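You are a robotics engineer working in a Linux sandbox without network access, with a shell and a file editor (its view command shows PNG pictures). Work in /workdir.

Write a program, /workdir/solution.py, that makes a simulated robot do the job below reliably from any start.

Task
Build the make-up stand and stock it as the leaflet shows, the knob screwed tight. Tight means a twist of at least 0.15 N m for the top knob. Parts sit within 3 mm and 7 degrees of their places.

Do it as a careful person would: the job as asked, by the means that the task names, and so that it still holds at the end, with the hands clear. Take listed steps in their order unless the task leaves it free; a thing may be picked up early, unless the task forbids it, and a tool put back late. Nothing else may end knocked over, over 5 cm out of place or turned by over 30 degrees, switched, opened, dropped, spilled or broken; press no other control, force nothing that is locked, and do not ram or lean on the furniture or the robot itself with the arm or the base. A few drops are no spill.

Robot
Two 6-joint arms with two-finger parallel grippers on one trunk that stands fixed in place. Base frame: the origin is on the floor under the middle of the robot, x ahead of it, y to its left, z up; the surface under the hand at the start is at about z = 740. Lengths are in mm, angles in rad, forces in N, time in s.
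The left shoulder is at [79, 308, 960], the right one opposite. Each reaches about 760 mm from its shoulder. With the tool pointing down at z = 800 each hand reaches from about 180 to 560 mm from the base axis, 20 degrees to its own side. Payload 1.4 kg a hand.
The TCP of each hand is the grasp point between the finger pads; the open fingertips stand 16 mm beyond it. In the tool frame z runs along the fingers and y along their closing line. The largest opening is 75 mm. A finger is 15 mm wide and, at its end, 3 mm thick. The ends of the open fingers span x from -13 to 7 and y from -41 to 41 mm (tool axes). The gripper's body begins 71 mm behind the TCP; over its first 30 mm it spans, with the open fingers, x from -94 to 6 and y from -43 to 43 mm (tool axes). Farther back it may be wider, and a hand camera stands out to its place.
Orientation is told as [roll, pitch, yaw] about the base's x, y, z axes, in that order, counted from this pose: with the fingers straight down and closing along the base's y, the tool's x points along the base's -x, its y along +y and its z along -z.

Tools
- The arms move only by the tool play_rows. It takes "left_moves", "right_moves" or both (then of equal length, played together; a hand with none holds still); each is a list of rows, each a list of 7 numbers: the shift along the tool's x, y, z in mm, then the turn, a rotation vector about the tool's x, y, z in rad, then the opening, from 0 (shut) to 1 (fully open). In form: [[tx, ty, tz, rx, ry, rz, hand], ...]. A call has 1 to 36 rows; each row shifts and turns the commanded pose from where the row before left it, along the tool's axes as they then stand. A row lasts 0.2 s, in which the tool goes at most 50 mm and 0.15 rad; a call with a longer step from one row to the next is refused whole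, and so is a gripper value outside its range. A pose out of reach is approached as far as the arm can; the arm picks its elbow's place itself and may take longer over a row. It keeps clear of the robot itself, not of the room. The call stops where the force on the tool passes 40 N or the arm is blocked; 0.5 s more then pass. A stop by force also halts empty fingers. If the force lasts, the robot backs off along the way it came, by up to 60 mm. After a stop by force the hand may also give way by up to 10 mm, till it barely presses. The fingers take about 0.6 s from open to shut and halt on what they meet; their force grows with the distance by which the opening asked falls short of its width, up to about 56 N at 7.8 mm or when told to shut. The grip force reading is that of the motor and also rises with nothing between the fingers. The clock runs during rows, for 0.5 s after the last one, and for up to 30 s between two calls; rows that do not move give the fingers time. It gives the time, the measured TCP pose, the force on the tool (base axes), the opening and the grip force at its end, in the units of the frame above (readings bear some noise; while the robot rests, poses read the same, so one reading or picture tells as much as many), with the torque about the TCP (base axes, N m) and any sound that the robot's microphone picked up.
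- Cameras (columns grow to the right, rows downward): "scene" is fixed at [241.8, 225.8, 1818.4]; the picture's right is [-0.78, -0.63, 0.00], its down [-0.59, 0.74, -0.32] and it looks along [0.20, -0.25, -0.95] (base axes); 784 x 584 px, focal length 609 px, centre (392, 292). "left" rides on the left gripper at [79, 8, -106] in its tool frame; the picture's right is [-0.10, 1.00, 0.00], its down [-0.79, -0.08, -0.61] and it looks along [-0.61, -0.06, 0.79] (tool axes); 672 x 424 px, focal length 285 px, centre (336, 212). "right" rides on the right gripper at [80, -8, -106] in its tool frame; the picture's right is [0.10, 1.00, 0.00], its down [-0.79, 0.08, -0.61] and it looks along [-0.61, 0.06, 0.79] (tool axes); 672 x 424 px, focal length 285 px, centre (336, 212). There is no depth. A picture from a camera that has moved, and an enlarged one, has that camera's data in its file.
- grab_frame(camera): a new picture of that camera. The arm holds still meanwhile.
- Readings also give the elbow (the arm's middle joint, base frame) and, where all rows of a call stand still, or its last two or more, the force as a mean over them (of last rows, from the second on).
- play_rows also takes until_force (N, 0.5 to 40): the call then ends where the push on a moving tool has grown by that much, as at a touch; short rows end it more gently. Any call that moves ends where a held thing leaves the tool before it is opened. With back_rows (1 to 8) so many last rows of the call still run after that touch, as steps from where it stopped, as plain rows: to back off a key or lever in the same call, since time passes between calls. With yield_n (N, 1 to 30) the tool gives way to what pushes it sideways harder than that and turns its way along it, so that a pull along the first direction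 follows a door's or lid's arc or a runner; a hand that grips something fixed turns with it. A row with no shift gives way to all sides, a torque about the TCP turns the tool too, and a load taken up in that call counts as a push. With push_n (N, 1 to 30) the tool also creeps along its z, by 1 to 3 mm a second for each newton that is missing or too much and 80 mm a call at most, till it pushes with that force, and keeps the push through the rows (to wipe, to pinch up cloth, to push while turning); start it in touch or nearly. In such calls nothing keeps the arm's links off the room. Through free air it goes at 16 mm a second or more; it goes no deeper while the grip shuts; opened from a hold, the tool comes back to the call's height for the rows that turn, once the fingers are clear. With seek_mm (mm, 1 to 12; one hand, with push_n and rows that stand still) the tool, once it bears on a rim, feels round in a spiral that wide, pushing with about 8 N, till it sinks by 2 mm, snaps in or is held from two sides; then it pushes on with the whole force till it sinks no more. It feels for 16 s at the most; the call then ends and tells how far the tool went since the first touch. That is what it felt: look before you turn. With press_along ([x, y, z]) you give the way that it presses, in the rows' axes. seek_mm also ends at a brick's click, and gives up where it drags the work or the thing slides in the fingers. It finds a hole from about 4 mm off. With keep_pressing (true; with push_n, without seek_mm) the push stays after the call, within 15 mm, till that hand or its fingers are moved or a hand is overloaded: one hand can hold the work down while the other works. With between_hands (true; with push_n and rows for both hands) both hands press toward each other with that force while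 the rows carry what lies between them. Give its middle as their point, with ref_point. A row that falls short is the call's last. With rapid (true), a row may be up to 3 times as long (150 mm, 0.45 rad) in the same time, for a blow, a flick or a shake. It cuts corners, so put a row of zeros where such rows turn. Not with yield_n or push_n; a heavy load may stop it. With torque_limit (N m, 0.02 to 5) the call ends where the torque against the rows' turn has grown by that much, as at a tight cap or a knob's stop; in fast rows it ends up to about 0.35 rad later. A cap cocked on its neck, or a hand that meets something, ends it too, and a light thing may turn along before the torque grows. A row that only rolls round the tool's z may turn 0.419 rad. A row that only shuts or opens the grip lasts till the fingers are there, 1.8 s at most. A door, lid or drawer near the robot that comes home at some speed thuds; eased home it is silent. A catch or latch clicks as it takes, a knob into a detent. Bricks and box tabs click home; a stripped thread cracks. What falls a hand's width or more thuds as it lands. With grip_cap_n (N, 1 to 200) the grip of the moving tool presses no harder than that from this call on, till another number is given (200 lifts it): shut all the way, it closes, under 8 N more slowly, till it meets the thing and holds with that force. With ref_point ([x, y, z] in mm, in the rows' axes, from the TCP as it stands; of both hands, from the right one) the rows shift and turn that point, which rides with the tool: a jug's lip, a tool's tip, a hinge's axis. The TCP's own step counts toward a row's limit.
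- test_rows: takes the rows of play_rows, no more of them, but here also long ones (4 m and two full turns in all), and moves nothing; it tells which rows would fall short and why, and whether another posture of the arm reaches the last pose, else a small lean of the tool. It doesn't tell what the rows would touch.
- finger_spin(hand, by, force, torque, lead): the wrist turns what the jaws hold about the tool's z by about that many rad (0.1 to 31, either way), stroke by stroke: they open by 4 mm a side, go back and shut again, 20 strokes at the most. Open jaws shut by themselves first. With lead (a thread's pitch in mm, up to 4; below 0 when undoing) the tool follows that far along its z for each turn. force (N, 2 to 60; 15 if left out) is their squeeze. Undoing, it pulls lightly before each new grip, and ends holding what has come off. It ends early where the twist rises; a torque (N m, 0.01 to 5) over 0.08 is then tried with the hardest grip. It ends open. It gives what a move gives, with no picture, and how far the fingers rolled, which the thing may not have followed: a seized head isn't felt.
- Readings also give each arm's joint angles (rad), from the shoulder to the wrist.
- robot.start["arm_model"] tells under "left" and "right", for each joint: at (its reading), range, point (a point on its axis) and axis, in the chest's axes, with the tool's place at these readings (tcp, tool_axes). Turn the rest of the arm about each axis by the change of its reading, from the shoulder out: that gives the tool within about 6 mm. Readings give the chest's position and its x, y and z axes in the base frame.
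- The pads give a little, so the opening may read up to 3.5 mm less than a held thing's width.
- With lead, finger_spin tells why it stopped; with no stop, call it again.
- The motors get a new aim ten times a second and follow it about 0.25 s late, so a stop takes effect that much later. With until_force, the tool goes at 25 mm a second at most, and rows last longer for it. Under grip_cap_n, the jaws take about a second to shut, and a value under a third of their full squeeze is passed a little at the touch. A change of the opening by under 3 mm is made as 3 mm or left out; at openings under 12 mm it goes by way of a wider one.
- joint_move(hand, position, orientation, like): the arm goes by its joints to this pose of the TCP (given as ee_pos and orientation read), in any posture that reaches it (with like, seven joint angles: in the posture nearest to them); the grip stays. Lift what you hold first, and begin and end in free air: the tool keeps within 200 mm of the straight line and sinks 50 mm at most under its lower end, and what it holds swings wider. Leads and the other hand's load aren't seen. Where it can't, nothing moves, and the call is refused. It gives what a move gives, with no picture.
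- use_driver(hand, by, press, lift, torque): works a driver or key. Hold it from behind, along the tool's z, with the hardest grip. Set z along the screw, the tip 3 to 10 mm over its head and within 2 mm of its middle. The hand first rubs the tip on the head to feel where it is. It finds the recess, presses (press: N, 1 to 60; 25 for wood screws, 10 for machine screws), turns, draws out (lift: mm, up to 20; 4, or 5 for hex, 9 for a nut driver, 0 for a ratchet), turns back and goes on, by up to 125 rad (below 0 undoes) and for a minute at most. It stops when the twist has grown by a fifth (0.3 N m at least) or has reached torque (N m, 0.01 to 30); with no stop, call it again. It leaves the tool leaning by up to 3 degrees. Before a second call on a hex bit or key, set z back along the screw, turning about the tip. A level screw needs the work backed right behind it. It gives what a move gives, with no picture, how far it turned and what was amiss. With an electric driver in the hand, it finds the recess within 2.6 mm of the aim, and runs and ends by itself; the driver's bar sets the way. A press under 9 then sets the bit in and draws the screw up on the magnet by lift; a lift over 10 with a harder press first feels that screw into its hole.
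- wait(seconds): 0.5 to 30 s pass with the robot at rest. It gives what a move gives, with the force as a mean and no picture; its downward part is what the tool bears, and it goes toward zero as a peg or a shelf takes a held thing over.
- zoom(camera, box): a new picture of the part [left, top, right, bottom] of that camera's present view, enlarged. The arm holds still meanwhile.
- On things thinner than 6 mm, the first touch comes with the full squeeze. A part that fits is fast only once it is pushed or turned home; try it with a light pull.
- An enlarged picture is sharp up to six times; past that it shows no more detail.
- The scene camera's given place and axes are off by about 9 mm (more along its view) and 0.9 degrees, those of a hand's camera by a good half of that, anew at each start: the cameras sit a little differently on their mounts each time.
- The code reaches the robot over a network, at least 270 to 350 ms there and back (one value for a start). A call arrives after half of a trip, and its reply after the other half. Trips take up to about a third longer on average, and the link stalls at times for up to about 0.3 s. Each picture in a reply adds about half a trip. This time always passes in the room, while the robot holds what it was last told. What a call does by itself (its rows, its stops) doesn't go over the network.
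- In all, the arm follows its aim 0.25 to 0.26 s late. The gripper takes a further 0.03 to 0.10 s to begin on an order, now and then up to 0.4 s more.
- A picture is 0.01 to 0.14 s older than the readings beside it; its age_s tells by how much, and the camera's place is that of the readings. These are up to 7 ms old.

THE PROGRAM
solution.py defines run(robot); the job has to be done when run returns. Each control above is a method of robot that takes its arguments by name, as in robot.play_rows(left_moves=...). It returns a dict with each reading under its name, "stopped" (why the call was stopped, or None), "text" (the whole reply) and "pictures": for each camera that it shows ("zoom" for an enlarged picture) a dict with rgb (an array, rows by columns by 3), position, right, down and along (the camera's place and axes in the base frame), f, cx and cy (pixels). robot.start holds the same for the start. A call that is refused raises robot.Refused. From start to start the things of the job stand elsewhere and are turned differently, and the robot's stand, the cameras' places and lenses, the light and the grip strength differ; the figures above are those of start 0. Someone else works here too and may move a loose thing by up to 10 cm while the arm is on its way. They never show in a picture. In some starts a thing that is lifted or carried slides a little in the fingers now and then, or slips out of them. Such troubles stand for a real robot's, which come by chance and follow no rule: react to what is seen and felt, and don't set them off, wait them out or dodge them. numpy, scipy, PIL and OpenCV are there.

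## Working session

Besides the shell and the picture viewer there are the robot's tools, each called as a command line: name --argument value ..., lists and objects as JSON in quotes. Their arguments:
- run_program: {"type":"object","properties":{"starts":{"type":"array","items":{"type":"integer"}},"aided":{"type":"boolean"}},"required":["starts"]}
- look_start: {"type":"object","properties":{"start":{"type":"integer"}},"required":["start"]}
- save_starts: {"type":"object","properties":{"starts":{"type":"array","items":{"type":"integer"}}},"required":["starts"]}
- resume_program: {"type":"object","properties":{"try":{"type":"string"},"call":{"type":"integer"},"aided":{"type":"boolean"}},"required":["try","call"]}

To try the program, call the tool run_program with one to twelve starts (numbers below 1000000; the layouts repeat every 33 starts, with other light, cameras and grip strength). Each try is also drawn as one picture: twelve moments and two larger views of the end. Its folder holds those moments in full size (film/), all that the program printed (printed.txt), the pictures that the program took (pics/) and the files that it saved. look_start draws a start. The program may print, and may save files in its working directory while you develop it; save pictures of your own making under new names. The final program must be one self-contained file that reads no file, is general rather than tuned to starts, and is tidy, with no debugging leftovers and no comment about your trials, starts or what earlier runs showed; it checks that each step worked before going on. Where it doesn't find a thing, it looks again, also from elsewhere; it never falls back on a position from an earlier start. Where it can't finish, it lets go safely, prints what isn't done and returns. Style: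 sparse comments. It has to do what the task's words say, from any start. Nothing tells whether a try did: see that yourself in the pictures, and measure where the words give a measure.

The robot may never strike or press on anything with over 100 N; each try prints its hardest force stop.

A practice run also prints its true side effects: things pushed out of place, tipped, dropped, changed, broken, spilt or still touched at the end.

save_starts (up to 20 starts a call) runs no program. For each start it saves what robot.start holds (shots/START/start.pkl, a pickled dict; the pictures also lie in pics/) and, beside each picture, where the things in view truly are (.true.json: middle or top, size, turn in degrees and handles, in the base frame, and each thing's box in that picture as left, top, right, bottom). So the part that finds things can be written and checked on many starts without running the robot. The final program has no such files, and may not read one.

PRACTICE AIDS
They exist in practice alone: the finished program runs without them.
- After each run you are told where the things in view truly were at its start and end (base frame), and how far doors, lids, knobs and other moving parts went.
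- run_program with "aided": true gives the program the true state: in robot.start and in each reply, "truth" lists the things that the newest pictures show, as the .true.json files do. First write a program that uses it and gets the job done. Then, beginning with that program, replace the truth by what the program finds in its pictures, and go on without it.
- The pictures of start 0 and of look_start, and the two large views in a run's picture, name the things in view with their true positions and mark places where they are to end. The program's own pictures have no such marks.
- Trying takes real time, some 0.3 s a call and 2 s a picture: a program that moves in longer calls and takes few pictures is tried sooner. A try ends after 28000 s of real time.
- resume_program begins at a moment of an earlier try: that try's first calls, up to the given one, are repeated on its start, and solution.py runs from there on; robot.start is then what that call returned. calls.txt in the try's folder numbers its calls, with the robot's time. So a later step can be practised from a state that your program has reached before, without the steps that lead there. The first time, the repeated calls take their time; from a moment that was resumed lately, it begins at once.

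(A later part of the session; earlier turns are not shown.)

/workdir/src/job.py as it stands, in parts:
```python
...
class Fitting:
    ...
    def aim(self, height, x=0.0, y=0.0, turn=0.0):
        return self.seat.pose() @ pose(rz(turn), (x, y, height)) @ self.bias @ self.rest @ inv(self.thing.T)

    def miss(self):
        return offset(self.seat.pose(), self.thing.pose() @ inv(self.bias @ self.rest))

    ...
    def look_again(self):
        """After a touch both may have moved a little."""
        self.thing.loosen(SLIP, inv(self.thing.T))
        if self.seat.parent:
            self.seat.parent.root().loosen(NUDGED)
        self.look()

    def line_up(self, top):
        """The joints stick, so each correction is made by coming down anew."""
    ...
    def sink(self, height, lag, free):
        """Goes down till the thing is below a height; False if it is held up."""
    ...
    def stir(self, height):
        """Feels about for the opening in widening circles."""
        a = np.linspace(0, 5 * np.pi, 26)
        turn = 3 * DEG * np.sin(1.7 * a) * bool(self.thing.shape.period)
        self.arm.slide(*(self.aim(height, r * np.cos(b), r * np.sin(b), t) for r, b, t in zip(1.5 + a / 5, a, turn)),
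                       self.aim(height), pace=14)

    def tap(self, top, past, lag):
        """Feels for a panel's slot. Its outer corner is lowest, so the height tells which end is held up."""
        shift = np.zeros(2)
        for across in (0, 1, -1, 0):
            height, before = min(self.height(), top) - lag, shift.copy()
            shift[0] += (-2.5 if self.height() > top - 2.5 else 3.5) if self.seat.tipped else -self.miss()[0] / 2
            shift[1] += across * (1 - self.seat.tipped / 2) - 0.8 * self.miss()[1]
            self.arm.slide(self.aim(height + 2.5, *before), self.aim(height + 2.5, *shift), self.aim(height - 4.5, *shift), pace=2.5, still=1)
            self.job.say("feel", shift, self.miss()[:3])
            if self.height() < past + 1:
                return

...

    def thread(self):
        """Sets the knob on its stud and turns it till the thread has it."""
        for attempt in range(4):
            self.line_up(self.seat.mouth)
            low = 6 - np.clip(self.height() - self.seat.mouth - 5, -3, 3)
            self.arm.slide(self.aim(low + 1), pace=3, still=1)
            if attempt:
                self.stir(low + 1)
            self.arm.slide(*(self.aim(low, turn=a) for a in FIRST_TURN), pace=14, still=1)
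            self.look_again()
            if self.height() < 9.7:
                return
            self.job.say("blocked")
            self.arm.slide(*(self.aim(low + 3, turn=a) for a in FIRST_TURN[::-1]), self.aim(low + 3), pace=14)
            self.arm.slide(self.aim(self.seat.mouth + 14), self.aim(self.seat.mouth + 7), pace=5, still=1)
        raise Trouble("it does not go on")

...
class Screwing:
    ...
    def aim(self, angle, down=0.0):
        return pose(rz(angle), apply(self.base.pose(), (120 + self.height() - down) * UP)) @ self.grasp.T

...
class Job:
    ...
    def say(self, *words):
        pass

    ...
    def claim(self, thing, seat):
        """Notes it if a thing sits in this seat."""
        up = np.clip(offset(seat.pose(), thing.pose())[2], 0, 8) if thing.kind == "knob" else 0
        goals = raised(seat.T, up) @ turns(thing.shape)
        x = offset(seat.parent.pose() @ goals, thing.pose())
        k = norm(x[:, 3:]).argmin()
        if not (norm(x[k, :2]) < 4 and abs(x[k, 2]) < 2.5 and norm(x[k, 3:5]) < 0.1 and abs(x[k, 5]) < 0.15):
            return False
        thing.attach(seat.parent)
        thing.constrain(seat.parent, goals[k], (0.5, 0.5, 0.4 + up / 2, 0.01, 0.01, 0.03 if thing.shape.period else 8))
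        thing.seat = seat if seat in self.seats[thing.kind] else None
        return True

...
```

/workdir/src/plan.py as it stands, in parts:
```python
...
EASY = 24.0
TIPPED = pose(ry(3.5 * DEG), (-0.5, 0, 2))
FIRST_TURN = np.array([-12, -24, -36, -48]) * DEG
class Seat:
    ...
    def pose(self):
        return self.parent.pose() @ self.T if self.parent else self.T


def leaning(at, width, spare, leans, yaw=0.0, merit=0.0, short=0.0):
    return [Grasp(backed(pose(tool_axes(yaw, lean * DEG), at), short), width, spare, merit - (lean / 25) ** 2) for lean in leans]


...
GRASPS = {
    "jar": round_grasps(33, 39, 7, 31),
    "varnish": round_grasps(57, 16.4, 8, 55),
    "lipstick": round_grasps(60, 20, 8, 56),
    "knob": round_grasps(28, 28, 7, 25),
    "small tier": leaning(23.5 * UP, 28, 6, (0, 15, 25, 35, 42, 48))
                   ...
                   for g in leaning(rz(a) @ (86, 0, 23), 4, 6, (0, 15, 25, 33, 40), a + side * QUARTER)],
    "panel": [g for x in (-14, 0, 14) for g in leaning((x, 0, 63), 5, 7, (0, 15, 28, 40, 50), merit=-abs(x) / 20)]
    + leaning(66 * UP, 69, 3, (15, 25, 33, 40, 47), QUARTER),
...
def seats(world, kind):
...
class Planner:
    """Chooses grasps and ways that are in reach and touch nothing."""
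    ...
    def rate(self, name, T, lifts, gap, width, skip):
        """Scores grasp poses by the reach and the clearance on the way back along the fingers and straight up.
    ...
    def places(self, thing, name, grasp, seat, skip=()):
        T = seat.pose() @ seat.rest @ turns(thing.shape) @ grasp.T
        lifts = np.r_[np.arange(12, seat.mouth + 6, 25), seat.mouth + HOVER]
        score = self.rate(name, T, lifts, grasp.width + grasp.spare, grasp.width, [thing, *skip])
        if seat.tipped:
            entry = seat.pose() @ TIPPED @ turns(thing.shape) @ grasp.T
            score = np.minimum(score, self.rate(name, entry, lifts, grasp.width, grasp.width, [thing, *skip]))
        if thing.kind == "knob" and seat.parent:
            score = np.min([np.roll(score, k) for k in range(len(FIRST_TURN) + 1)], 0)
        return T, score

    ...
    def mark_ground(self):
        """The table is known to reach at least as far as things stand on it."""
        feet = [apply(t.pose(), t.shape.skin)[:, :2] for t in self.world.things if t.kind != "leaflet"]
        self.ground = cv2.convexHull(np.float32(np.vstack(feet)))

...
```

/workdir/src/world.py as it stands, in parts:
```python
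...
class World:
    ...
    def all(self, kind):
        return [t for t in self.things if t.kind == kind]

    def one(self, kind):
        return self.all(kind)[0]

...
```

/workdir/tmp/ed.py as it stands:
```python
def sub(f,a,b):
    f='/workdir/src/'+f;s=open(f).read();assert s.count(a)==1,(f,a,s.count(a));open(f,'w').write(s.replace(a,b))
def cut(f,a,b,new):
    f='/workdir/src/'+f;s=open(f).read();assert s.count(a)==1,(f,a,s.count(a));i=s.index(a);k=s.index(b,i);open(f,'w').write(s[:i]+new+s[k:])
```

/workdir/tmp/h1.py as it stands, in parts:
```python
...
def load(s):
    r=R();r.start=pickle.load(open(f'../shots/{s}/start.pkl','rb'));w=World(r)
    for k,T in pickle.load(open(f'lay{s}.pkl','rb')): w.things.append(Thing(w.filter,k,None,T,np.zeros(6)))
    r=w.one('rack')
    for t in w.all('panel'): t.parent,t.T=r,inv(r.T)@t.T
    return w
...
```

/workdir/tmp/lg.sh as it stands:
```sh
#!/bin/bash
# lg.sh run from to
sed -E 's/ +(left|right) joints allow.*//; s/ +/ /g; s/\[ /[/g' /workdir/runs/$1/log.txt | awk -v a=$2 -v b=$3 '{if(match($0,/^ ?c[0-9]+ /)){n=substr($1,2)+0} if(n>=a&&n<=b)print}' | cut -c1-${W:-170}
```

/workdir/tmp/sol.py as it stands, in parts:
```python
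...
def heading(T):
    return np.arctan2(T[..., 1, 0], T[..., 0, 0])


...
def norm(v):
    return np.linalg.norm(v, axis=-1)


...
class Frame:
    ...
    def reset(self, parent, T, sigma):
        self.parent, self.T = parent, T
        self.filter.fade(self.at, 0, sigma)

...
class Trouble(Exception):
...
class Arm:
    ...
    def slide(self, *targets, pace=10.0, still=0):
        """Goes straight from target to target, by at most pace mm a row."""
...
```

```bash
cd /workdir && W=170 tmp/lg.sh 032_start15 332 362; W=170 tmp/lg.sh 032_start16 62 72;  W=170 tmp/lg.sh 032_start18 686 696
```

```text
 c333 t623 play r n25 [664.1 -185. 808.9] F [-1.9 0.6 1.8] tz -0.07 gap 46.2 0.1 
 p129 right f285 lar:0.29/42/s1/d2.3 rac:0.59/170/s14/d11.3 sma:0.99/476/s41/d8.2 pan:0.00/27/s0/d0.0 jar:0.19/27/s1/d0.8 var:0.65/40/s20/d6.1 lip:0.89/94/s18/d4.8 ?sma:0
## c334 t623 seen True [2.9 0.6 -3.2]
 c335 t627 play r n5 [666.4 -178.3 782.9] F [0.7 -0.6 1.7] tz -0.03 gap 46.2 0.1 
 p130 right f530 sma:0.84/429/s9/d4.2
 c337 t629 play r n6 [681.4 -150.3 766.9] F [-14.2 -1.7 2.9] tz 0.08 gap 46.2 0.1 
## c337 t629 at grasp [-5.1 0.9 2.6] [-0.4 -1.2 -1. ]
 c338 t632 play r n7 [679.5 -154.8 764.4] F [-14.4 -1.7 2.4] tz 0.08 gap 46.2 0.2 
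## c338 t632 at grasp [0. 0.1 0.8] [-0.3 -0.6 -0.1]
 c339 t633 play r n1 [680.3 -154.7 765.1] F [-13.7 -1.7 2. ] tz 0.02 gap 27.4 55.9 
## c339 t633 gap 27.4 of 38
 c340 t634 play r n1 [678.6 -154.3 762.7] F [-6.9 -0.5 0.9] tz 0.06 gap 48.4 0.1 
## c340 t634 TROUBLE the grip is amiss
 c341 t635 play r n1 [679.1 -154.5 764.5] F [-12.9 -1.4 2.1] tz 0.04 gap 56.4 0.1 
 c342 t637 play r n6 [661.5 -180.3 785. ] F [12.1 1.2 -2.3] tz -0.05 gap 56.4 0.0 
 p131 right f285 lar:0.63/41/s0/d0.2 rac:0.84/170/s1/d1.9 sma:0.28/435/s1/d0.9 pan:0.96/24/s2/d1.3 jar:0.41/27/s0/d0.3 var:0.88/49/s1/d0.8 lip:0.76/25/s1/d0.4 lip:0.94/94
 c344 t644 play r n18 [230.3 -468.6 992.1] F [3.6 -2.4 1.6] tz 0.06 gap 56.4 0.0 
 p132 scene f1591 lar:0.98/55/s2/d4.2 sma:1.00/518/s3/d4.8 bas:0.94/52/s0/d0.5 kno:0.98/48/s0/d0.2 pan:0.86/37/s2/d0.8 pan:0.94/33/s0/d0.4 jar:1.00/28/s1/d0.5 jar:1.00/21
 p133 scene f1415 lar:0.95/186/s2/d4.8 sma:1.00/518/s1/d3.6 bas:0.96/52/s0/d0.1 kno:0.98/48/s0/d0.1 pan:1.00/54/s1/d0.3 pan:1.00/50/s0/d0.2 pan:0.87/38/s1/d0.7 pan:0.87/3
 p134 scene f1219 lar:0.91/275/s2/d4.3 rac:0.98/123/s3/d1.9 sma:1.00/325/s1/d2.8 bas:0.98/51/s0/d0.4 kno:0.98/48/s0/d0.2 pan:1.00/54/s0/d0.2 pan:1.00/53/s0/d0.1 pan:0.89/
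 p135 scene f1071 lar:0.88/277/s2/d4.1 rac:0.99/159/s2/d0.8 bas:0.94/51/s0/d0.4 pan:1.00/54/s0/d0.2 pan:1.00/53/s0/d0.2 pan:0.88/32/s1/d0.4 pan:0.83/35/s0/d0.2 jar:0.96/2
CHECKPOINT 348 real 1089
 p136 scene f789 rac:0.99/159/s1/d0.5 sma:0.98/518/s0/d0.4 bas:0.92/50/s0/d0.4 kno:0.98/48/s0/d0.4 var:0.88/60/s1/d0.5 var:0.85/88/s0/d0.6 var:0.79/86/s0/d0.3 var:0.87/79
## c349 t644 MOVE small tier [670. -167.7] right lean 48 score 31 to [418.2 101. 834. ]
 c350 t652 play r n18 [650.6 -197. 803.6] F [-0.4 0.2 3.4] tz -0.1 gap 40.4 0.1 
 p137 right f285 lar:0.85/33/s5/d3.7 rac:0.71/174/s4/d5.3 sma:0.98/479/s12/d3.5 pan:1.00/27/s2/d1.0 jar:0.52/23/s0/d0.2 var:0.80/15/s0/d0.2 lip:0.70/54/s1/d0.3 lip:0.93/9
## c351 t652 seen True [0.2 0.2 -0.2]
 c352 t655 play r n5 [659.4 -183. 780.9] F [-11.2 -1.6 2.6] tz -0.03 gap 40.4 0.1 
 p138 right f545 sma:0.82/422/s5/d3.1
 c354 t658 play r n5 [676.1 -160.3 766.7] F [-13. -1.4 2.7] tz 0.04 gap 40.4 0.1 
## c354 t658 at grasp [-5. -1. 2.4] [-0.2 -1.3 -1.2]
 c355 t660 play r n7 [670.4 -163.9 764.8] F [-8. -1.3 3.1] tz 0.05 gap 40.4 0.1 
## c355 t660 at grasp [0.7 1.8 -1. ] [-0.3 -0.5 0.3]
 c356 t662 play r n6 [674.6 -163.2 766.1] F [-13.1 -1.4 2.8] tz 0.02 gap 40.4 0.1 
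## c356 t662 at grasp [-2.3 -1.4 0.5] [-0. -0.1 0.1]
 c357 t664 play r n6 [668.4 -163.4 762.8] F [-7.9 -0.2 3. ] tz 0.03 gap 40.4 0.2 
 c358 t666 play r n1 [670.3 -164.2 763.4] F [-4.5 -0.8 2.5] tz 0.04 gap 27.6 56.2 
## c358 t666 gap 27.6 of 28
 c359 t668 play r n6 [664.8 -166.3 780.2] F [6.4 1. -4.6] tz 0.0 gap 27.6 55.8 
 p139 right f420 sma*:0.81/400/s0/d0.5
 c361 t672 play r n12 [417.5 -12.9 923.4] F [6.3 2.4 -0.7] tz 0.06 gap 27.6 56.2 
 p140 right f285 lar:0.81/140/s3/d2.8 sma*:0.75/397/s1/d0.4 pan:0.11/19/s0/d0.3 pan:0.92/36/s0/d0.1 jar:0.80/86/s1/d0.9 jar:0.88/65/s0/d0.5 var:0.83/29/s1/d0.6 lip:0.83/6
## c362 t672 look True True [44.7 -109.7 63.6] [-1.4 0.7 0.5]
 c62 t110 play l n7 [397.1 26.1 826.8] F [0.1 0.6 2.4] tz -0.01 gap 3.5 56.1 
 c63 t112 play l n6 [397.1 25.7 809.8] F [-0.2 0.5 1.1] tz 0.03 gap 3.2 56.5 
 c64 t114 play l n6 [397.2 25.8 792. ] F [-0.6 0.6 2. ] tz 0.05 gap 3.2 55.8 
 c65 t116 play l n7 [398. 26.7 777.2] F [-2.2 1.4 5.9] tz 0.08 gap 3.5 56.3 
 c66 t118 play l n1 [397.9 26. 778.1] F [-0.2 0. -0.5] tz 0.0 gap 22.4 0.0 
 c67 t120 play l n8 [385.3 35.2 822.9] F [5.6 -3.5 -1.4] tz -0.06 gap 22.4 0.1 
 p31 left f285 lar:0.90/496/s1/d2.0 bas:0.93/94/s5/d3.6
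## c68 t120 put [-3.8 -1.4 0.4] [-0.1 -0.1 -1.6]
 p32 left f285 lar:0.90/499/s0/d0.3 bas:0.89/93/s1/d0.4
## c69 t120 confirm [-4.2 -1.5 0.5]
 c70 t124 play l n10 [390.2 75. 884.4] F [0.6 -0.9 -2.7] tz -0.06 gap 74.9 0.0 
 p33 left f285 lar:0.94/557/s4/d4.0 bas:0.99/92/s3/d2.2
## c71 t124 confirm [-1.9 -0.8 0.8]
CHECKPOINT 71 real 258
 p34 scene f622 rac:0.98/50/s0/d0.3 sma:0.99/524/s0/d1.5 kno:0.98/42/s0/d0.3 jar:0.78/97/s0/d0.7 jar:0.81/97/s0/d0.7 jar:0.85/97/s0/d0.8 jar:0.79/96/s0/d0.8 var:0.77/86/s
## c72 t124 MOVE panel [525.5 507. ] left lean 28 score 34 to [393.5 113.4 758.1]
 c686 t1309 play l n16 [399.4 -13.4 819.4] F [-0.8 2. 2.8] tz -0.08 gap 15.3 51.7 
 p231 left f285 lar:0.93/58/s2/d1.2 sma:0.33/46/s0/d0.4 bas:0.65/31/s0/d0.3 kno:0.95/20/s1/d0.6 pan:0.66/38/s1/d0.6 jar:0.61/28/s0/d0.4 jar:0.82/38/s1/d0.3 var*:0.81/69/s
## c687 t1309 look True False [-6.4 4.8 10.4] [1.3 1. -0.7]
 c688 t1312 play l n6 [405.8 -18.5 813. ] F [-3.5 3.1 2.4] tz -0.06 gap 15.3 52.2 
 p232 left f461 var*:0.81/70/s0/d0.1
## c689 t1312 look True False [1.1 -1.2 4.2] [0.3 0.4 -0.2]
 c690 t1314 play l n4 [407.8 -20.9 809. ] F [-1.8 1.2 5.3] tz -0.06 gap 15.3 51.7 
 c691 t1316 play l n2 [408.1 -23.1 808.9] F [-1.2 1.7 7.1] tz -0.09 gap 15.3 52.0 
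 c692 t1317 play l n1 [408.9 -21.1 807.3] F [0.5 0. 2.7] tz -0.04 gap 40.5 0.0 
 c693 t1319 play l n7 [380.8 1. 834.6] F [3.9 -3.4 -4.8] tz -0.1 gap 40.5 0.1 
 p233 left f285 var:0.76/86/s3/d2.3
## c694 t1319 put [6.3 -8.1 0. ] [-0. 0. -0.]
CHECKPOINT 694 real 2294
 p234 scene f623 rac:0.92/159/s0/d0.6 var:0.75/87/s1/d1.4 lip:0.73/94/s0/d0.1 lip:0.73/94/s0/d0.2 lip:0.73/96/s0/d0.1 lip:0.72/96/s0/d0.1
## c695 t1319 MOVE varnish [416.5 -17.2] left lean 34 score 36 to [552.1 66.1 838.3]
 c696 t1323 play l n7 [399.8 -14.3 845.9] F [-0.2 0.2 2.5] tz -0.01 gap 32.3 0.0 
 p235 left f285 lar:0.89/81/s0/d0.5 sma:0.80/114/s1/d0.4 kno:0.94/18/s0/d0.3 pan:0.88/32/s0/d0.2 jar:0.53/32/s0/d0.3 jar:0.78/58/s1/d0.3 var:0.80/86/s2/d1.0 var:0.70/70/s
## c697 t1323 seen True [0.3 0.7 -0.2]
```

```bash
cd /workdir && cp -r src src_v3 && cat > tmp/e1.py <<'EOF'
from ed import *
sub('plan.py','TIPPED = pose(ry(3.5 * DEG), (-0.5, 0, 2))','TIPPED = pose(ry(7 * DEG), (-1.8, 0, 4.2))')
cut('job.py','    def tap(self, top, past, lag):','    def thread(self):','''    def tap(self, top, lag):
        """Feels for a panel's slot, lifting a little between the tries."""
        shift = np.zeros(2)
        for across in (0, 1, -1, 0):
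            height, before = min(self.height(), top) - lag, shift
            shift = shift + (0, across) - (0.6, 0.8) * self.miss()[:2]
            self.arm.slide(self.aim(height + 2.5, *before), self.aim(height + 2.5, *shift), self.aim(height - 4.5, *shift), pace=2.5, still=1)
            self.job.say("feel", shift, self.miss()[:3])
            if self.height() < top - 4:
                return

    def wedge(self, lag):
        """A tipped panel has its outer corner in. Pushed against the rim, its inner one clears the hub."""
        shift = np.zeros(2)
        for across in (0, 0, 0.7, -1.4):
            if self.height() < 5.5:
                break
            shift += np.clip(3.5 - self.miss()[0], 0, 4), across - 0.5 * self.miss()[1]
            self.arm.slide(self.aim(self.height() - lag - 1, *shift), self.aim(1 - lag, *shift), pace=2.5, still=1)
            self.look_again()
            self.job.say("wedge", shift)
            if self.height() > self.seat.mouth - 3:
                break
        return self.height() < 5.5

    def enter(self, top):
        for attempt in range(5):
            self.line_up(top)
            lag, free, past = np.clip(self.height() - top - 5, -3, 3), self.arm.push, max(top - 5, 2)
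            inside = self.sink(past, lag, free)
            if not inside and (attempt or self.thing.shape.period):
                self.job.say("blocked")
                if self.thing.kind == "panel":
                    self.tap(top, lag)
                else:
                    self.stir(top - 4 - lag)
                self.look_again()
                inside = self.height() < past + 2.5 and self.sink(past, lag, free)
            if inside and (not self.seat.tipped or self.wedge(lag)):
                return
            self.job.say("again")
            self.arm.slide(self.aim(top + 14), self.aim(top + 7), pace=5, still=1)
        raise Trouble("it does not go in")

''')
sub('job.py','''if not (norm(x[k, :2]) < 4 and''','''if not (norm(x[k, :2]) < (8 if "tier" in thing.kind else 4) and''')
EOF
PYTHONPATH=/workdir/tmp python tmp/e1.py; ls tmp/*.py | tr '\n' ' '; grep -l next_move tmp/*.py
```

```text
tmp/b1.py tmp/build.py tmp/c1.py tmp/c10.py tmp/c11.py tmp/c2.py tmp/c3.py tmp/c4.py tmp/c5.py tmp/c6.py tmp/c7.py tmp/c8.py tmp/c9.py tmp/d1.py tmp/d2.py tmp/d3.py tmp/e1.py tmp/e2.py tmp/e20.py tmp/e21.py tmp/e22.py tmp/e23.py tmp/e3.py tmp/ed.py tmp/f1.py tmp/fake.py tmp/g1.py tmp/g2.py tmp/g3.py tmp/h1.py tmp/h2.py tmp/h3.py tmp/i1.py tmp/i2.py tmp/i3.py tmp/i4.py tmp/j1.py tmp/j2.py tmp/j3.py tmp/k1.py tmp/k2.py tmp/k3.py tmp/k4.py tmp/mont.py tmp/pl.py tmp/q1.py tmp/r1.py tmp/r2.py tmp/shapecal.py tmp/shapes2.py tmp/sm.py tmp/sol.py tmp/stub.py tmp/e21.py
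tmp/e23.py
tmp/h1.py
tmp/r1.py
tmp/sol.py
```

```bash
cd /workdir && cat tmp/h1.py; ls tmp/lay*.pkl | tr '\n' ' '
```

```text
import sys;sys.path.insert(0,'/workdir/src');sys.path.insert(0,'/workdir/tmp')
from plan import *
import os,pickle,json,time
np.set_printoptions(precision=1,suppress=True,linewidth=170)
class R: pass
def load(s):
    r=R();r.start=pickle.load(open(f'../shots/{s}/start.pkl','rb'));w=World(r)
    for k,T in pickle.load(open(f'lay{s}.pkl','rb')): w.things.append(Thing(w.filter,k,None,T,np.zeros(6)))
    r=w.one('rack')
    for t in w.all('panel'): t.parent,t.T=r,inv(r.T)@t.T
    return w
if __name__=='__main__':
  for s in map(int,sys.argv[1:]):
    w=load(s);p=Planner(w);p.mark_ground();t=time.time();o=[]
    for kind in('large tier','panel','jar','small tier','knob','varnish','lipstick')[:int(os.environ.get('K',7))]:
        free=seats(w,kind);todo=w.all(kind);oo=[]
        while todo:
            m=p.next_move(todo,free) if len(oo)<12 else None
            if m and not any(m.seat is f for f in free):
                W=m.thing.T;m.thing.T=m.seat.T
                oo.append(f"S[{m.hand[0]}{(m.seat.T-W)[:2,3].round()}{np.degrees(wrap(heading(m.seat.T)-heading(W))):.0f}]" if m.thing.kind=='base' else f"R[{m.hand[0]}{np.degrees(np.pi-tilt(m.grasp.T)):.0f}]");continue
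            if m:
                th,seat=m.thing,m.seat
                oo.append(f"{m.hand[0]}{np.degrees(np.pi-tilt(m.grasp.T)):.0f}{'e' if m.grasp.width>60 else ''}:{m.score:.0f}")
            else:
                th,seat=todo[0],free[0];oo.append('X' if p.options([th]) else 'P')
            th.reset(seat.parent,seat.T,np.zeros(6));th.seat=seat;todo.remove(th);free=[f for f in free if f is not seat]
        o.append(' '.join(oo))
    print(s,'%.0fs'%(time.time()-t),' | '.join(o))
tmp/lay0.pkl tmp/lay1.pkl tmp/lay10.pkl tmp/lay11.pkl tmp/lay12.pkl tmp/lay13.pkl tmp/lay14.pkl tmp/lay15.pkl tmp/lay16.pkl tmp/lay17.pkl tmp/lay18.pkl tmp/lay19.pkl tmp/lay2.pkl tmp/lay3.pkl tmp/lay4.pkl tmp/lay5.pkl tmp/lay6.pkl tmp/lay7.pkl tmp/lay8.pkl tmp/lay9.pkl 
```

```bash
cd /workdir/tmp && export OMP_NUM_THREADS=1; (K=2 python h1.py 0 1 2 3 4 5 6 7 8 9 > a.txt 2>&1 &) ; K=2 python h1.py 10 11 12 13 14 15 16 17 18 19 > b.txt 2>&1; sleep 5; cat a.txt b.txt
```

```text
10 4s l15:36 | l28:33 l28:35 R[l33] l0:34 R[l25] l15:33
11 4s l25:35 | l40:25 l40:25 l15:34 l15:35
Traceback (most recent call last):
  File "/workdir/tmp/h1.py", line 16, in <module>
    free=seats(w,kind);todo=w.all(kind);oo=[]
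  File "/workdir/src/plan.py", line 92, in seats
    return [Seat(world.one("base"), pose(None, z * UP), 132 - z)]
                 ~~~~~~~~~^^^^^^^^
  File "/workdir/src/world.py", line 206, in one
    return self.all(kind)[0]
           ~~~~~~~~~~~~~~^^^
IndexError: list index out of range
```

```bash
cd /workdir/tmp && export OMP_NUM_THREADS=1; cat a.txt; K=2 python h1.py 13 15 16 17 18 19 14 2>&1 | tail -9
```

```text
    return four(*{"panel": ("large tier", 48.5, 0, 16.5), "jar": ("large tier", 56, QUARTER / 2, 5),
                  "varnish": ("small tier", 53, 0, 13.5), "lipstick": ("small tier", 53, QUARTER / 2, 13.5)}[kind])
  File "/workdir/src/plan.py", line 87, in four
    return [Seat(world.one(parent), pose(rz(first + k * QUARTER)) @ pose(None, (radius, 0, 4)), mouth, kind == "panel")
                 ~~~~~~~~~^^^^^^^^
  File "/workdir/src/world.py", line 206, in one
    return self.all(kind)[0]
           ~~~~~~~~~~~~~~^^^
IndexError: list index out of range
```

```bash
cd /workdir/tmp && export OMP_NUM_THREADS=1; cat a.txt | head -3; (for s in 2 3 4 5 6 7 8 9; do K=2 python h1.py $s 2>&1 | tail -1; done > a.txt &) ; for s in 13 15 16 17 18 19 0; do K=2 python h1.py $s 2>&1 | tail -1; done; sleep 12; cat a.txt
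```

```text
13 6s l15:36 | l15:34 l15:34 l15:36 l15:36
15 5s l15:35 | l28:34 l28:34 l15:35 R[l25] l28:34
IndexError: list index out of range
17 4s l25:36 | l28:32 l28:33 l15:34 l15:35
18 3s l25:35 | l40:26 l28:29 l28:35 R[l25] l40:25
19 4s l25:35 | l28:33 l28:33 l15:34 l15:35
0 4s l15:36 | l40:26 l40:26 l50:27 l28:34
0 3s l15:36 | l40:26 l40:26 l50:27 l28:34
1 4s l15:35 | l283 6s l25:35 | l28:32 l28:35 S[l[0. 0.]-90] l28:33 R[l33] S[l[0. 0.]-90] l28:35
4 6s r33:34 | l28:32 S[r[-33.  73.]45] l15:34 R[l25] S[l[0. 0.]90] l15:34 R[l25] S[l[0. 0.]90] l15:34
5 3s l25:35 | l50:29 l28:30 l28:32 l28:35
6 3s l15:36 | l15:33 l15:34 l15:35 l15:35
7 3s l15:35 | l28:30 l15:33 l15:34 R[l25] l28:29
8 4s l15:36 | l28:33 l15:34 l0:35 l15:35
9 4s l25:36 | l40:25 l40:25 l15:33 l15:35

8 5s l15:36 | l28:33 l15:34 l0:35 l15:35
9 5s l25:36 | l40:25 l40:25 l15:33 l15:35
```

```bash
cd /workdir/tmp && export OMP_NUM_THREADS=1; python - <<'EOF'
from ed import *
sub('plan.py','leaning((x, 0, 63), 5, 7, (0, 15, 28, 40, 50), merit','leaning((x, 0, 63), 5, 7, (0, 15, 22, 28, 34, 40, 50), merit')
EOF
(for s in 2 3 4 5 6 7 8 9; do K=2 python h1.py $s 2>&1 | tail -1; done > a2.txt &) ; for s in 10 11 13 15 17 18 19 0; do K=2 python h1.py $s 2>&1 | tail -1; done; sleep 12; cat a2.txt
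```

```text
10 6s l15:36 | l28:33 l22:35 R[l33] l22:34 R[l25] l0:34
11 5s l25:35 | l40:25 l40:25 l22:34 l22:35
13 5s l15:36 | l22:34 l22:35 l15:36 l15:36
15 5s l15:35 | l28:34 l22:35 l22:35 R[l25] l22:35
17 5s l25:36 | l28:32 l28:33 l15:34 l22:35
18 4s l25:35 | l34:27 l22:30 l22:36 R[l25] l34:26
19 5s l25:35 | l28:33 l28:33 l22:34 l22:35
0 4s l15:36 | l50:26 l34:29 l34:29 l22:35
2 5s r40:34 | l40:30 l34:34 S[r[-19. 138.]0] l34:31 l34:32
3 6s l25:35 | l28:32 l28:35 S[l[0. 0.]-90] l28:33 R[l33] S[l[0. 0.]-90] l28:35
4 8s r33:34 | l28:32 S[r[-33.  73.]45] l15:34 R[l25] S[l[0. 0.]90] l22:34 R[l25] S[l[0. 0.]90] l22:34
5 4s l25:35 | l50:29 l34:32 l34:32 l22:35
6 5s l15:36 | l15:33 l15:34 l15:35 l15:35
7 5s l15:35 | l34:31 l22:33 l22:35 R[l25] l34:31
8 5s l15:36 | l22:34 l0:35 l15:35 l22:35
9 5s l25:36 | l40:25 l40:25 l22:34 l22:35
```

```bash
cd /workdir/tmp && export OMP_NUM_THREADS=1; cat > h4.py <<'EOF'
from h1 import *
import plan
for s in (11,9,18):
    w=load(s);p=Planner(w);p.mark_ground();st=seats(w,'large tier')[0];t=w.one('large tier');t.reset(st.parent,st.T,np.zeros(6))
    th=w.all('panel')[0];print(s,st.pose()[:2,3],np.degrees(heading(st.pose())))
    for seat in sorted(seats(w,'panel'),key=lambda s:-norm(s.pose()[:2,3]-(60,300)))[:2]:
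        for deg in (0,3.5,5.5,7):
            plan.TIPPED=pose(ry(deg*DEG),(-1.8,0,deg*.6))
            print(deg,seat.pose()[:2,3],np.array([p.places(th,'left',g,seat)[1].max()+g.merit for g in GRASPS['panel'][:21]]).reshape(3,7).max(0))
EOF
python h4.py
```

```text
11 [450.3 -53.3] -2.9090606042655804
0 [498.7 -55.7] [-inf -inf -inf 13.8 14.3 -inf -inf]
3.5 [498.7 -55.7] [-inf -inf -inf -inf 13.5  9.1 -inf]
5.5 [498.7 -55.7] [-inf -inf -inf -inf -inf  9.1 -inf]
7 [498.7 -55.7] [-inf -inf -inf -inf -inf  9.1 -inf]
0 [ 447.8 -101.7] [-inf -inf -inf 13.  13.8 -inf -inf]
3.5 [ 447.8 -101.7] [-inf -inf -inf -inf 12.5  8.7 -inf]
5.5 [ 447.8 -101.7] [-inf -inf -inf -inf -inf  8.7 -inf]
7 [ 447.8 -101.7] [-inf -inf -inf -inf -inf  8.7 -inf]
9 [486.2   3.3] -2.8361734144570687
0 [534.7   0.9] [-inf -inf -inf 14.6 14.8 -inf -inf]
3.5 [534.7   0.9] [-inf -inf -inf 13.6 14.8  9.4 -inf]
5.5 [534.7   0.9] [-inf -inf -inf -inf 13.5  9.4 -inf]
7 [534.7   0.9] [-inf -inf -inf -inf  4.7  9.4 -inf]
0 [483.8 -45.2] [-inf -inf -inf 13.5 13.8 -inf -inf]
3.5 [483.8 -45.2] [-inf -inf -inf 11.1 13.7  8.5 -inf]
5.5 [483.8 -45.2] [-inf -inf -inf -inf 11.8  8.5 -inf]
7 [483.8 -45.2] [-inf -inf -inf -inf -inf  8.5 -inf]
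18 [531.8  90.1] -9.908828912446264
0 [579.6  81.7] [-inf -inf  9.3 15.2 15.1 -inf -inf]
3.5 [579.6  81.7] [-inf -inf -inf 15.  15.3  9.6 -inf]
5.5 [579.6  81.7] [-inf -inf -inf -inf 14.4  9.6 -inf]
7 [579.6  81.7] [-inf -inf -inf -inf 10.9  9.6 -inf]
0 [523.5  42.3] [-inf -inf  5.3 11.9 12.5 -inf -inf]
3.5 [523.5  42.3] [-inf -inf -inf 10.3 12.2  7.3 -inf]
5.5 [523.5  42.3] [-inf -inf -inf -inf 10.9  7.3 -inf]
7 [523.5  42.3] [-inf -inf -inf -inf  8.2  7.3 -inf]
```

```bash
cd /workdir/tmp && export OMP_NUM_THREADS=1; python - <<'EOF'
from ed import *
sub('plan.py','TIPPED = pose(ry(7 * DEG), (-1.8, 0, 4.2))','TIPPED = pose(ry(6 * DEG), (-1.6, 0, 3.6))')
sub('plan.py','''self.rate(name, entry, lifts, grasp.width, grasp.width, [thing, *skip]))''','''self.rate(name, entry, lifts, grasp.width, grasp.width, [thing, *skip])) - 3''')
sub('job.py','''            if self.height() < 5.5:
                break
            shift +=''','''            if self.height() < 6.5:
                break
            shift +=''')
sub('job.py','return self.height() < 5.5','return self.height() < 6.5')
sub('job.py','self.aim(1 - lag, *shift), pace=2.5','self.aim(2 - lag, *shift), pace=2.5')
EOF
(for s in 2 3 4 5 6 7 8 9; do K=3 python h1.py $s 2>&1 | tail -1; done > a2.txt &) ; for s in 10 11 13 15 17 18 19 0; do K=3 python h1.py $s 2>&1 | tail -1; done; sleep 25; cat a2.txt
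```

```text
10 9s l15:36 | l28:30 l22:32 R[l33] l22:31 R[l25] l0:31 | r49:28 l42:31 l49:32 S[l[-58. -64.]15] l0:32
11 10s l25:35 | l22:31 l22:32 S[r[-40.  58.]0] l22:31 l15:32 | r0:30 l0:32 l49:32 r42:33
13 7s l15:36 | l22:31 l22:32 l15:33 l15:33 | r0:31 l42:31 l0:32 l0:32
15 10s l15:35 | l28:31 l22:32 l22:32 R[l25] l22:32 | l0:32 l0:32 l42:33 S[l[-40.   7.]-60] l0:31
17 14s l25:36 | l28:29 l28:30 l15:31 l22:32 | l49:31 r0:31 r49:32 R[r25] S[r[-16.  39.]60] l42:32
18 9s l25:35 | l22:27 l34:27 l22:33 R[l25] l34:25 | r42:32 l42:32 S[l[0. 0.]-90] r49:31 S[l[0. 0.]-90] l42:30
19 9s l25:35 | l28:30 l28:30 l22:31 l22:32 | l0:26 l42:32 r49:33 S[l[-22. -21.]-60] r49:32
0 11s l15:36 | l34:27 l34:28 l50:24 l22:32 | l42:32 r42:33 S[r[-21.  26.]90] l0:30 l42:33
2 10s r40:34 | l40:27 l34:31 S[r[-19. 138.]0] l28:28 l28:29 | l49:28 r49:32 l42:33 S[l[-25.   0.]-60] r49:32
3 9s l25:35 | l28:29 l28:32 S[l[0. 0.]-90] l28:30 R[l33] S[l[0. 0.]-90] l28:32 | r49:30 l49:33 S[r[-78.  20.]90] l0:30 l49:33
4 12s r33:34 | l28:29 S[r[-33.  73.]45] l15:31 R[l25] S[l[0. 0.]90] l22:31 R[l25] S[l[0. 0.]90] l22:31 | l49:30 r42:32 l49:33 S[l[-75.  50.]45] l0:32
5 7s l25:35 | l50:26 l34:29 l28:30 l22:32 | l0:31 l42:32 S[l[0. 0.]90] l49:33 S[l[0. 0.]60] l42:32
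6 10s l15:36 | l15:31 l22:31 l15:32 l15:32 | l0:32 l0:32 l49:33 S[l[0. 0.]-60] r42:32
7 8s l15:35 | l34:28 l22:30 l22:32 R[l25] l28:29 | l49:26 r49:33 l42:33 S[r[-110.  -38.]60] l0:32
8 8s l15:36 | l22:31 l0:32 l22:32 l15:32 | r0:29 l42:31 l0:31 r42:33
9 11s l25:36 | l34:25 l22:31 l34:24 l22:32 | l0:30 l42:33 S[r[-26.  52.]90] l0:29 l42:32
```

```bash
cd /workdir && grep -n "TIPPED =" src/plan.py && grep -n "def wedge" -A 16 src/job.py && cat solution.py && python tmp/build.py tmp/sol.py && ls runs | tail -3
```

```text
13:TIPPED = pose(ry(6 * DEG), (-1.6, 0, 3.6))
93:    def wedge(self, lag):
94-        """A tipped panel has its outer corner in. Pushed against the rim, its inner one clears the hub."""
95-        shift = np.zeros(2)
96-        for across in (0, 0, 0.7, -1.4):
97-            if self.height() < 6.5:
98-                break
99-            shift += np.clip(3.5 - self.miss()[0], 0, 4), across - 0.5 * self.miss()[1]
100-            self.arm.slide(self.aim(self.height() - lag - 1, *shift), self.aim(2 - lag, *shift), pace=2.5, still=1)
101-            self.look_again()
102-            self.job.say("wedge", shift)
103-            if self.height() > self.seat.mouth - 3:
104-                break
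105-        return self.height() < 6.5
106-
107-    def enter(self, top):
108-        for attempt in range(5):
109-            self.line_up(top)
import sys;sys.path.insert(0,'/workdir/src')
from rig import *
def body(j):
    j.build();j.finish()
def run(robot): start(robot,body)
dups []
2406 lines; long: [564, 1123, 1186, 1272, 1537, 1571, 1597, 1607, 1660, 1723, 1859, 1960, 2090, 2123]
032_start16
032_start18
032_start47
```

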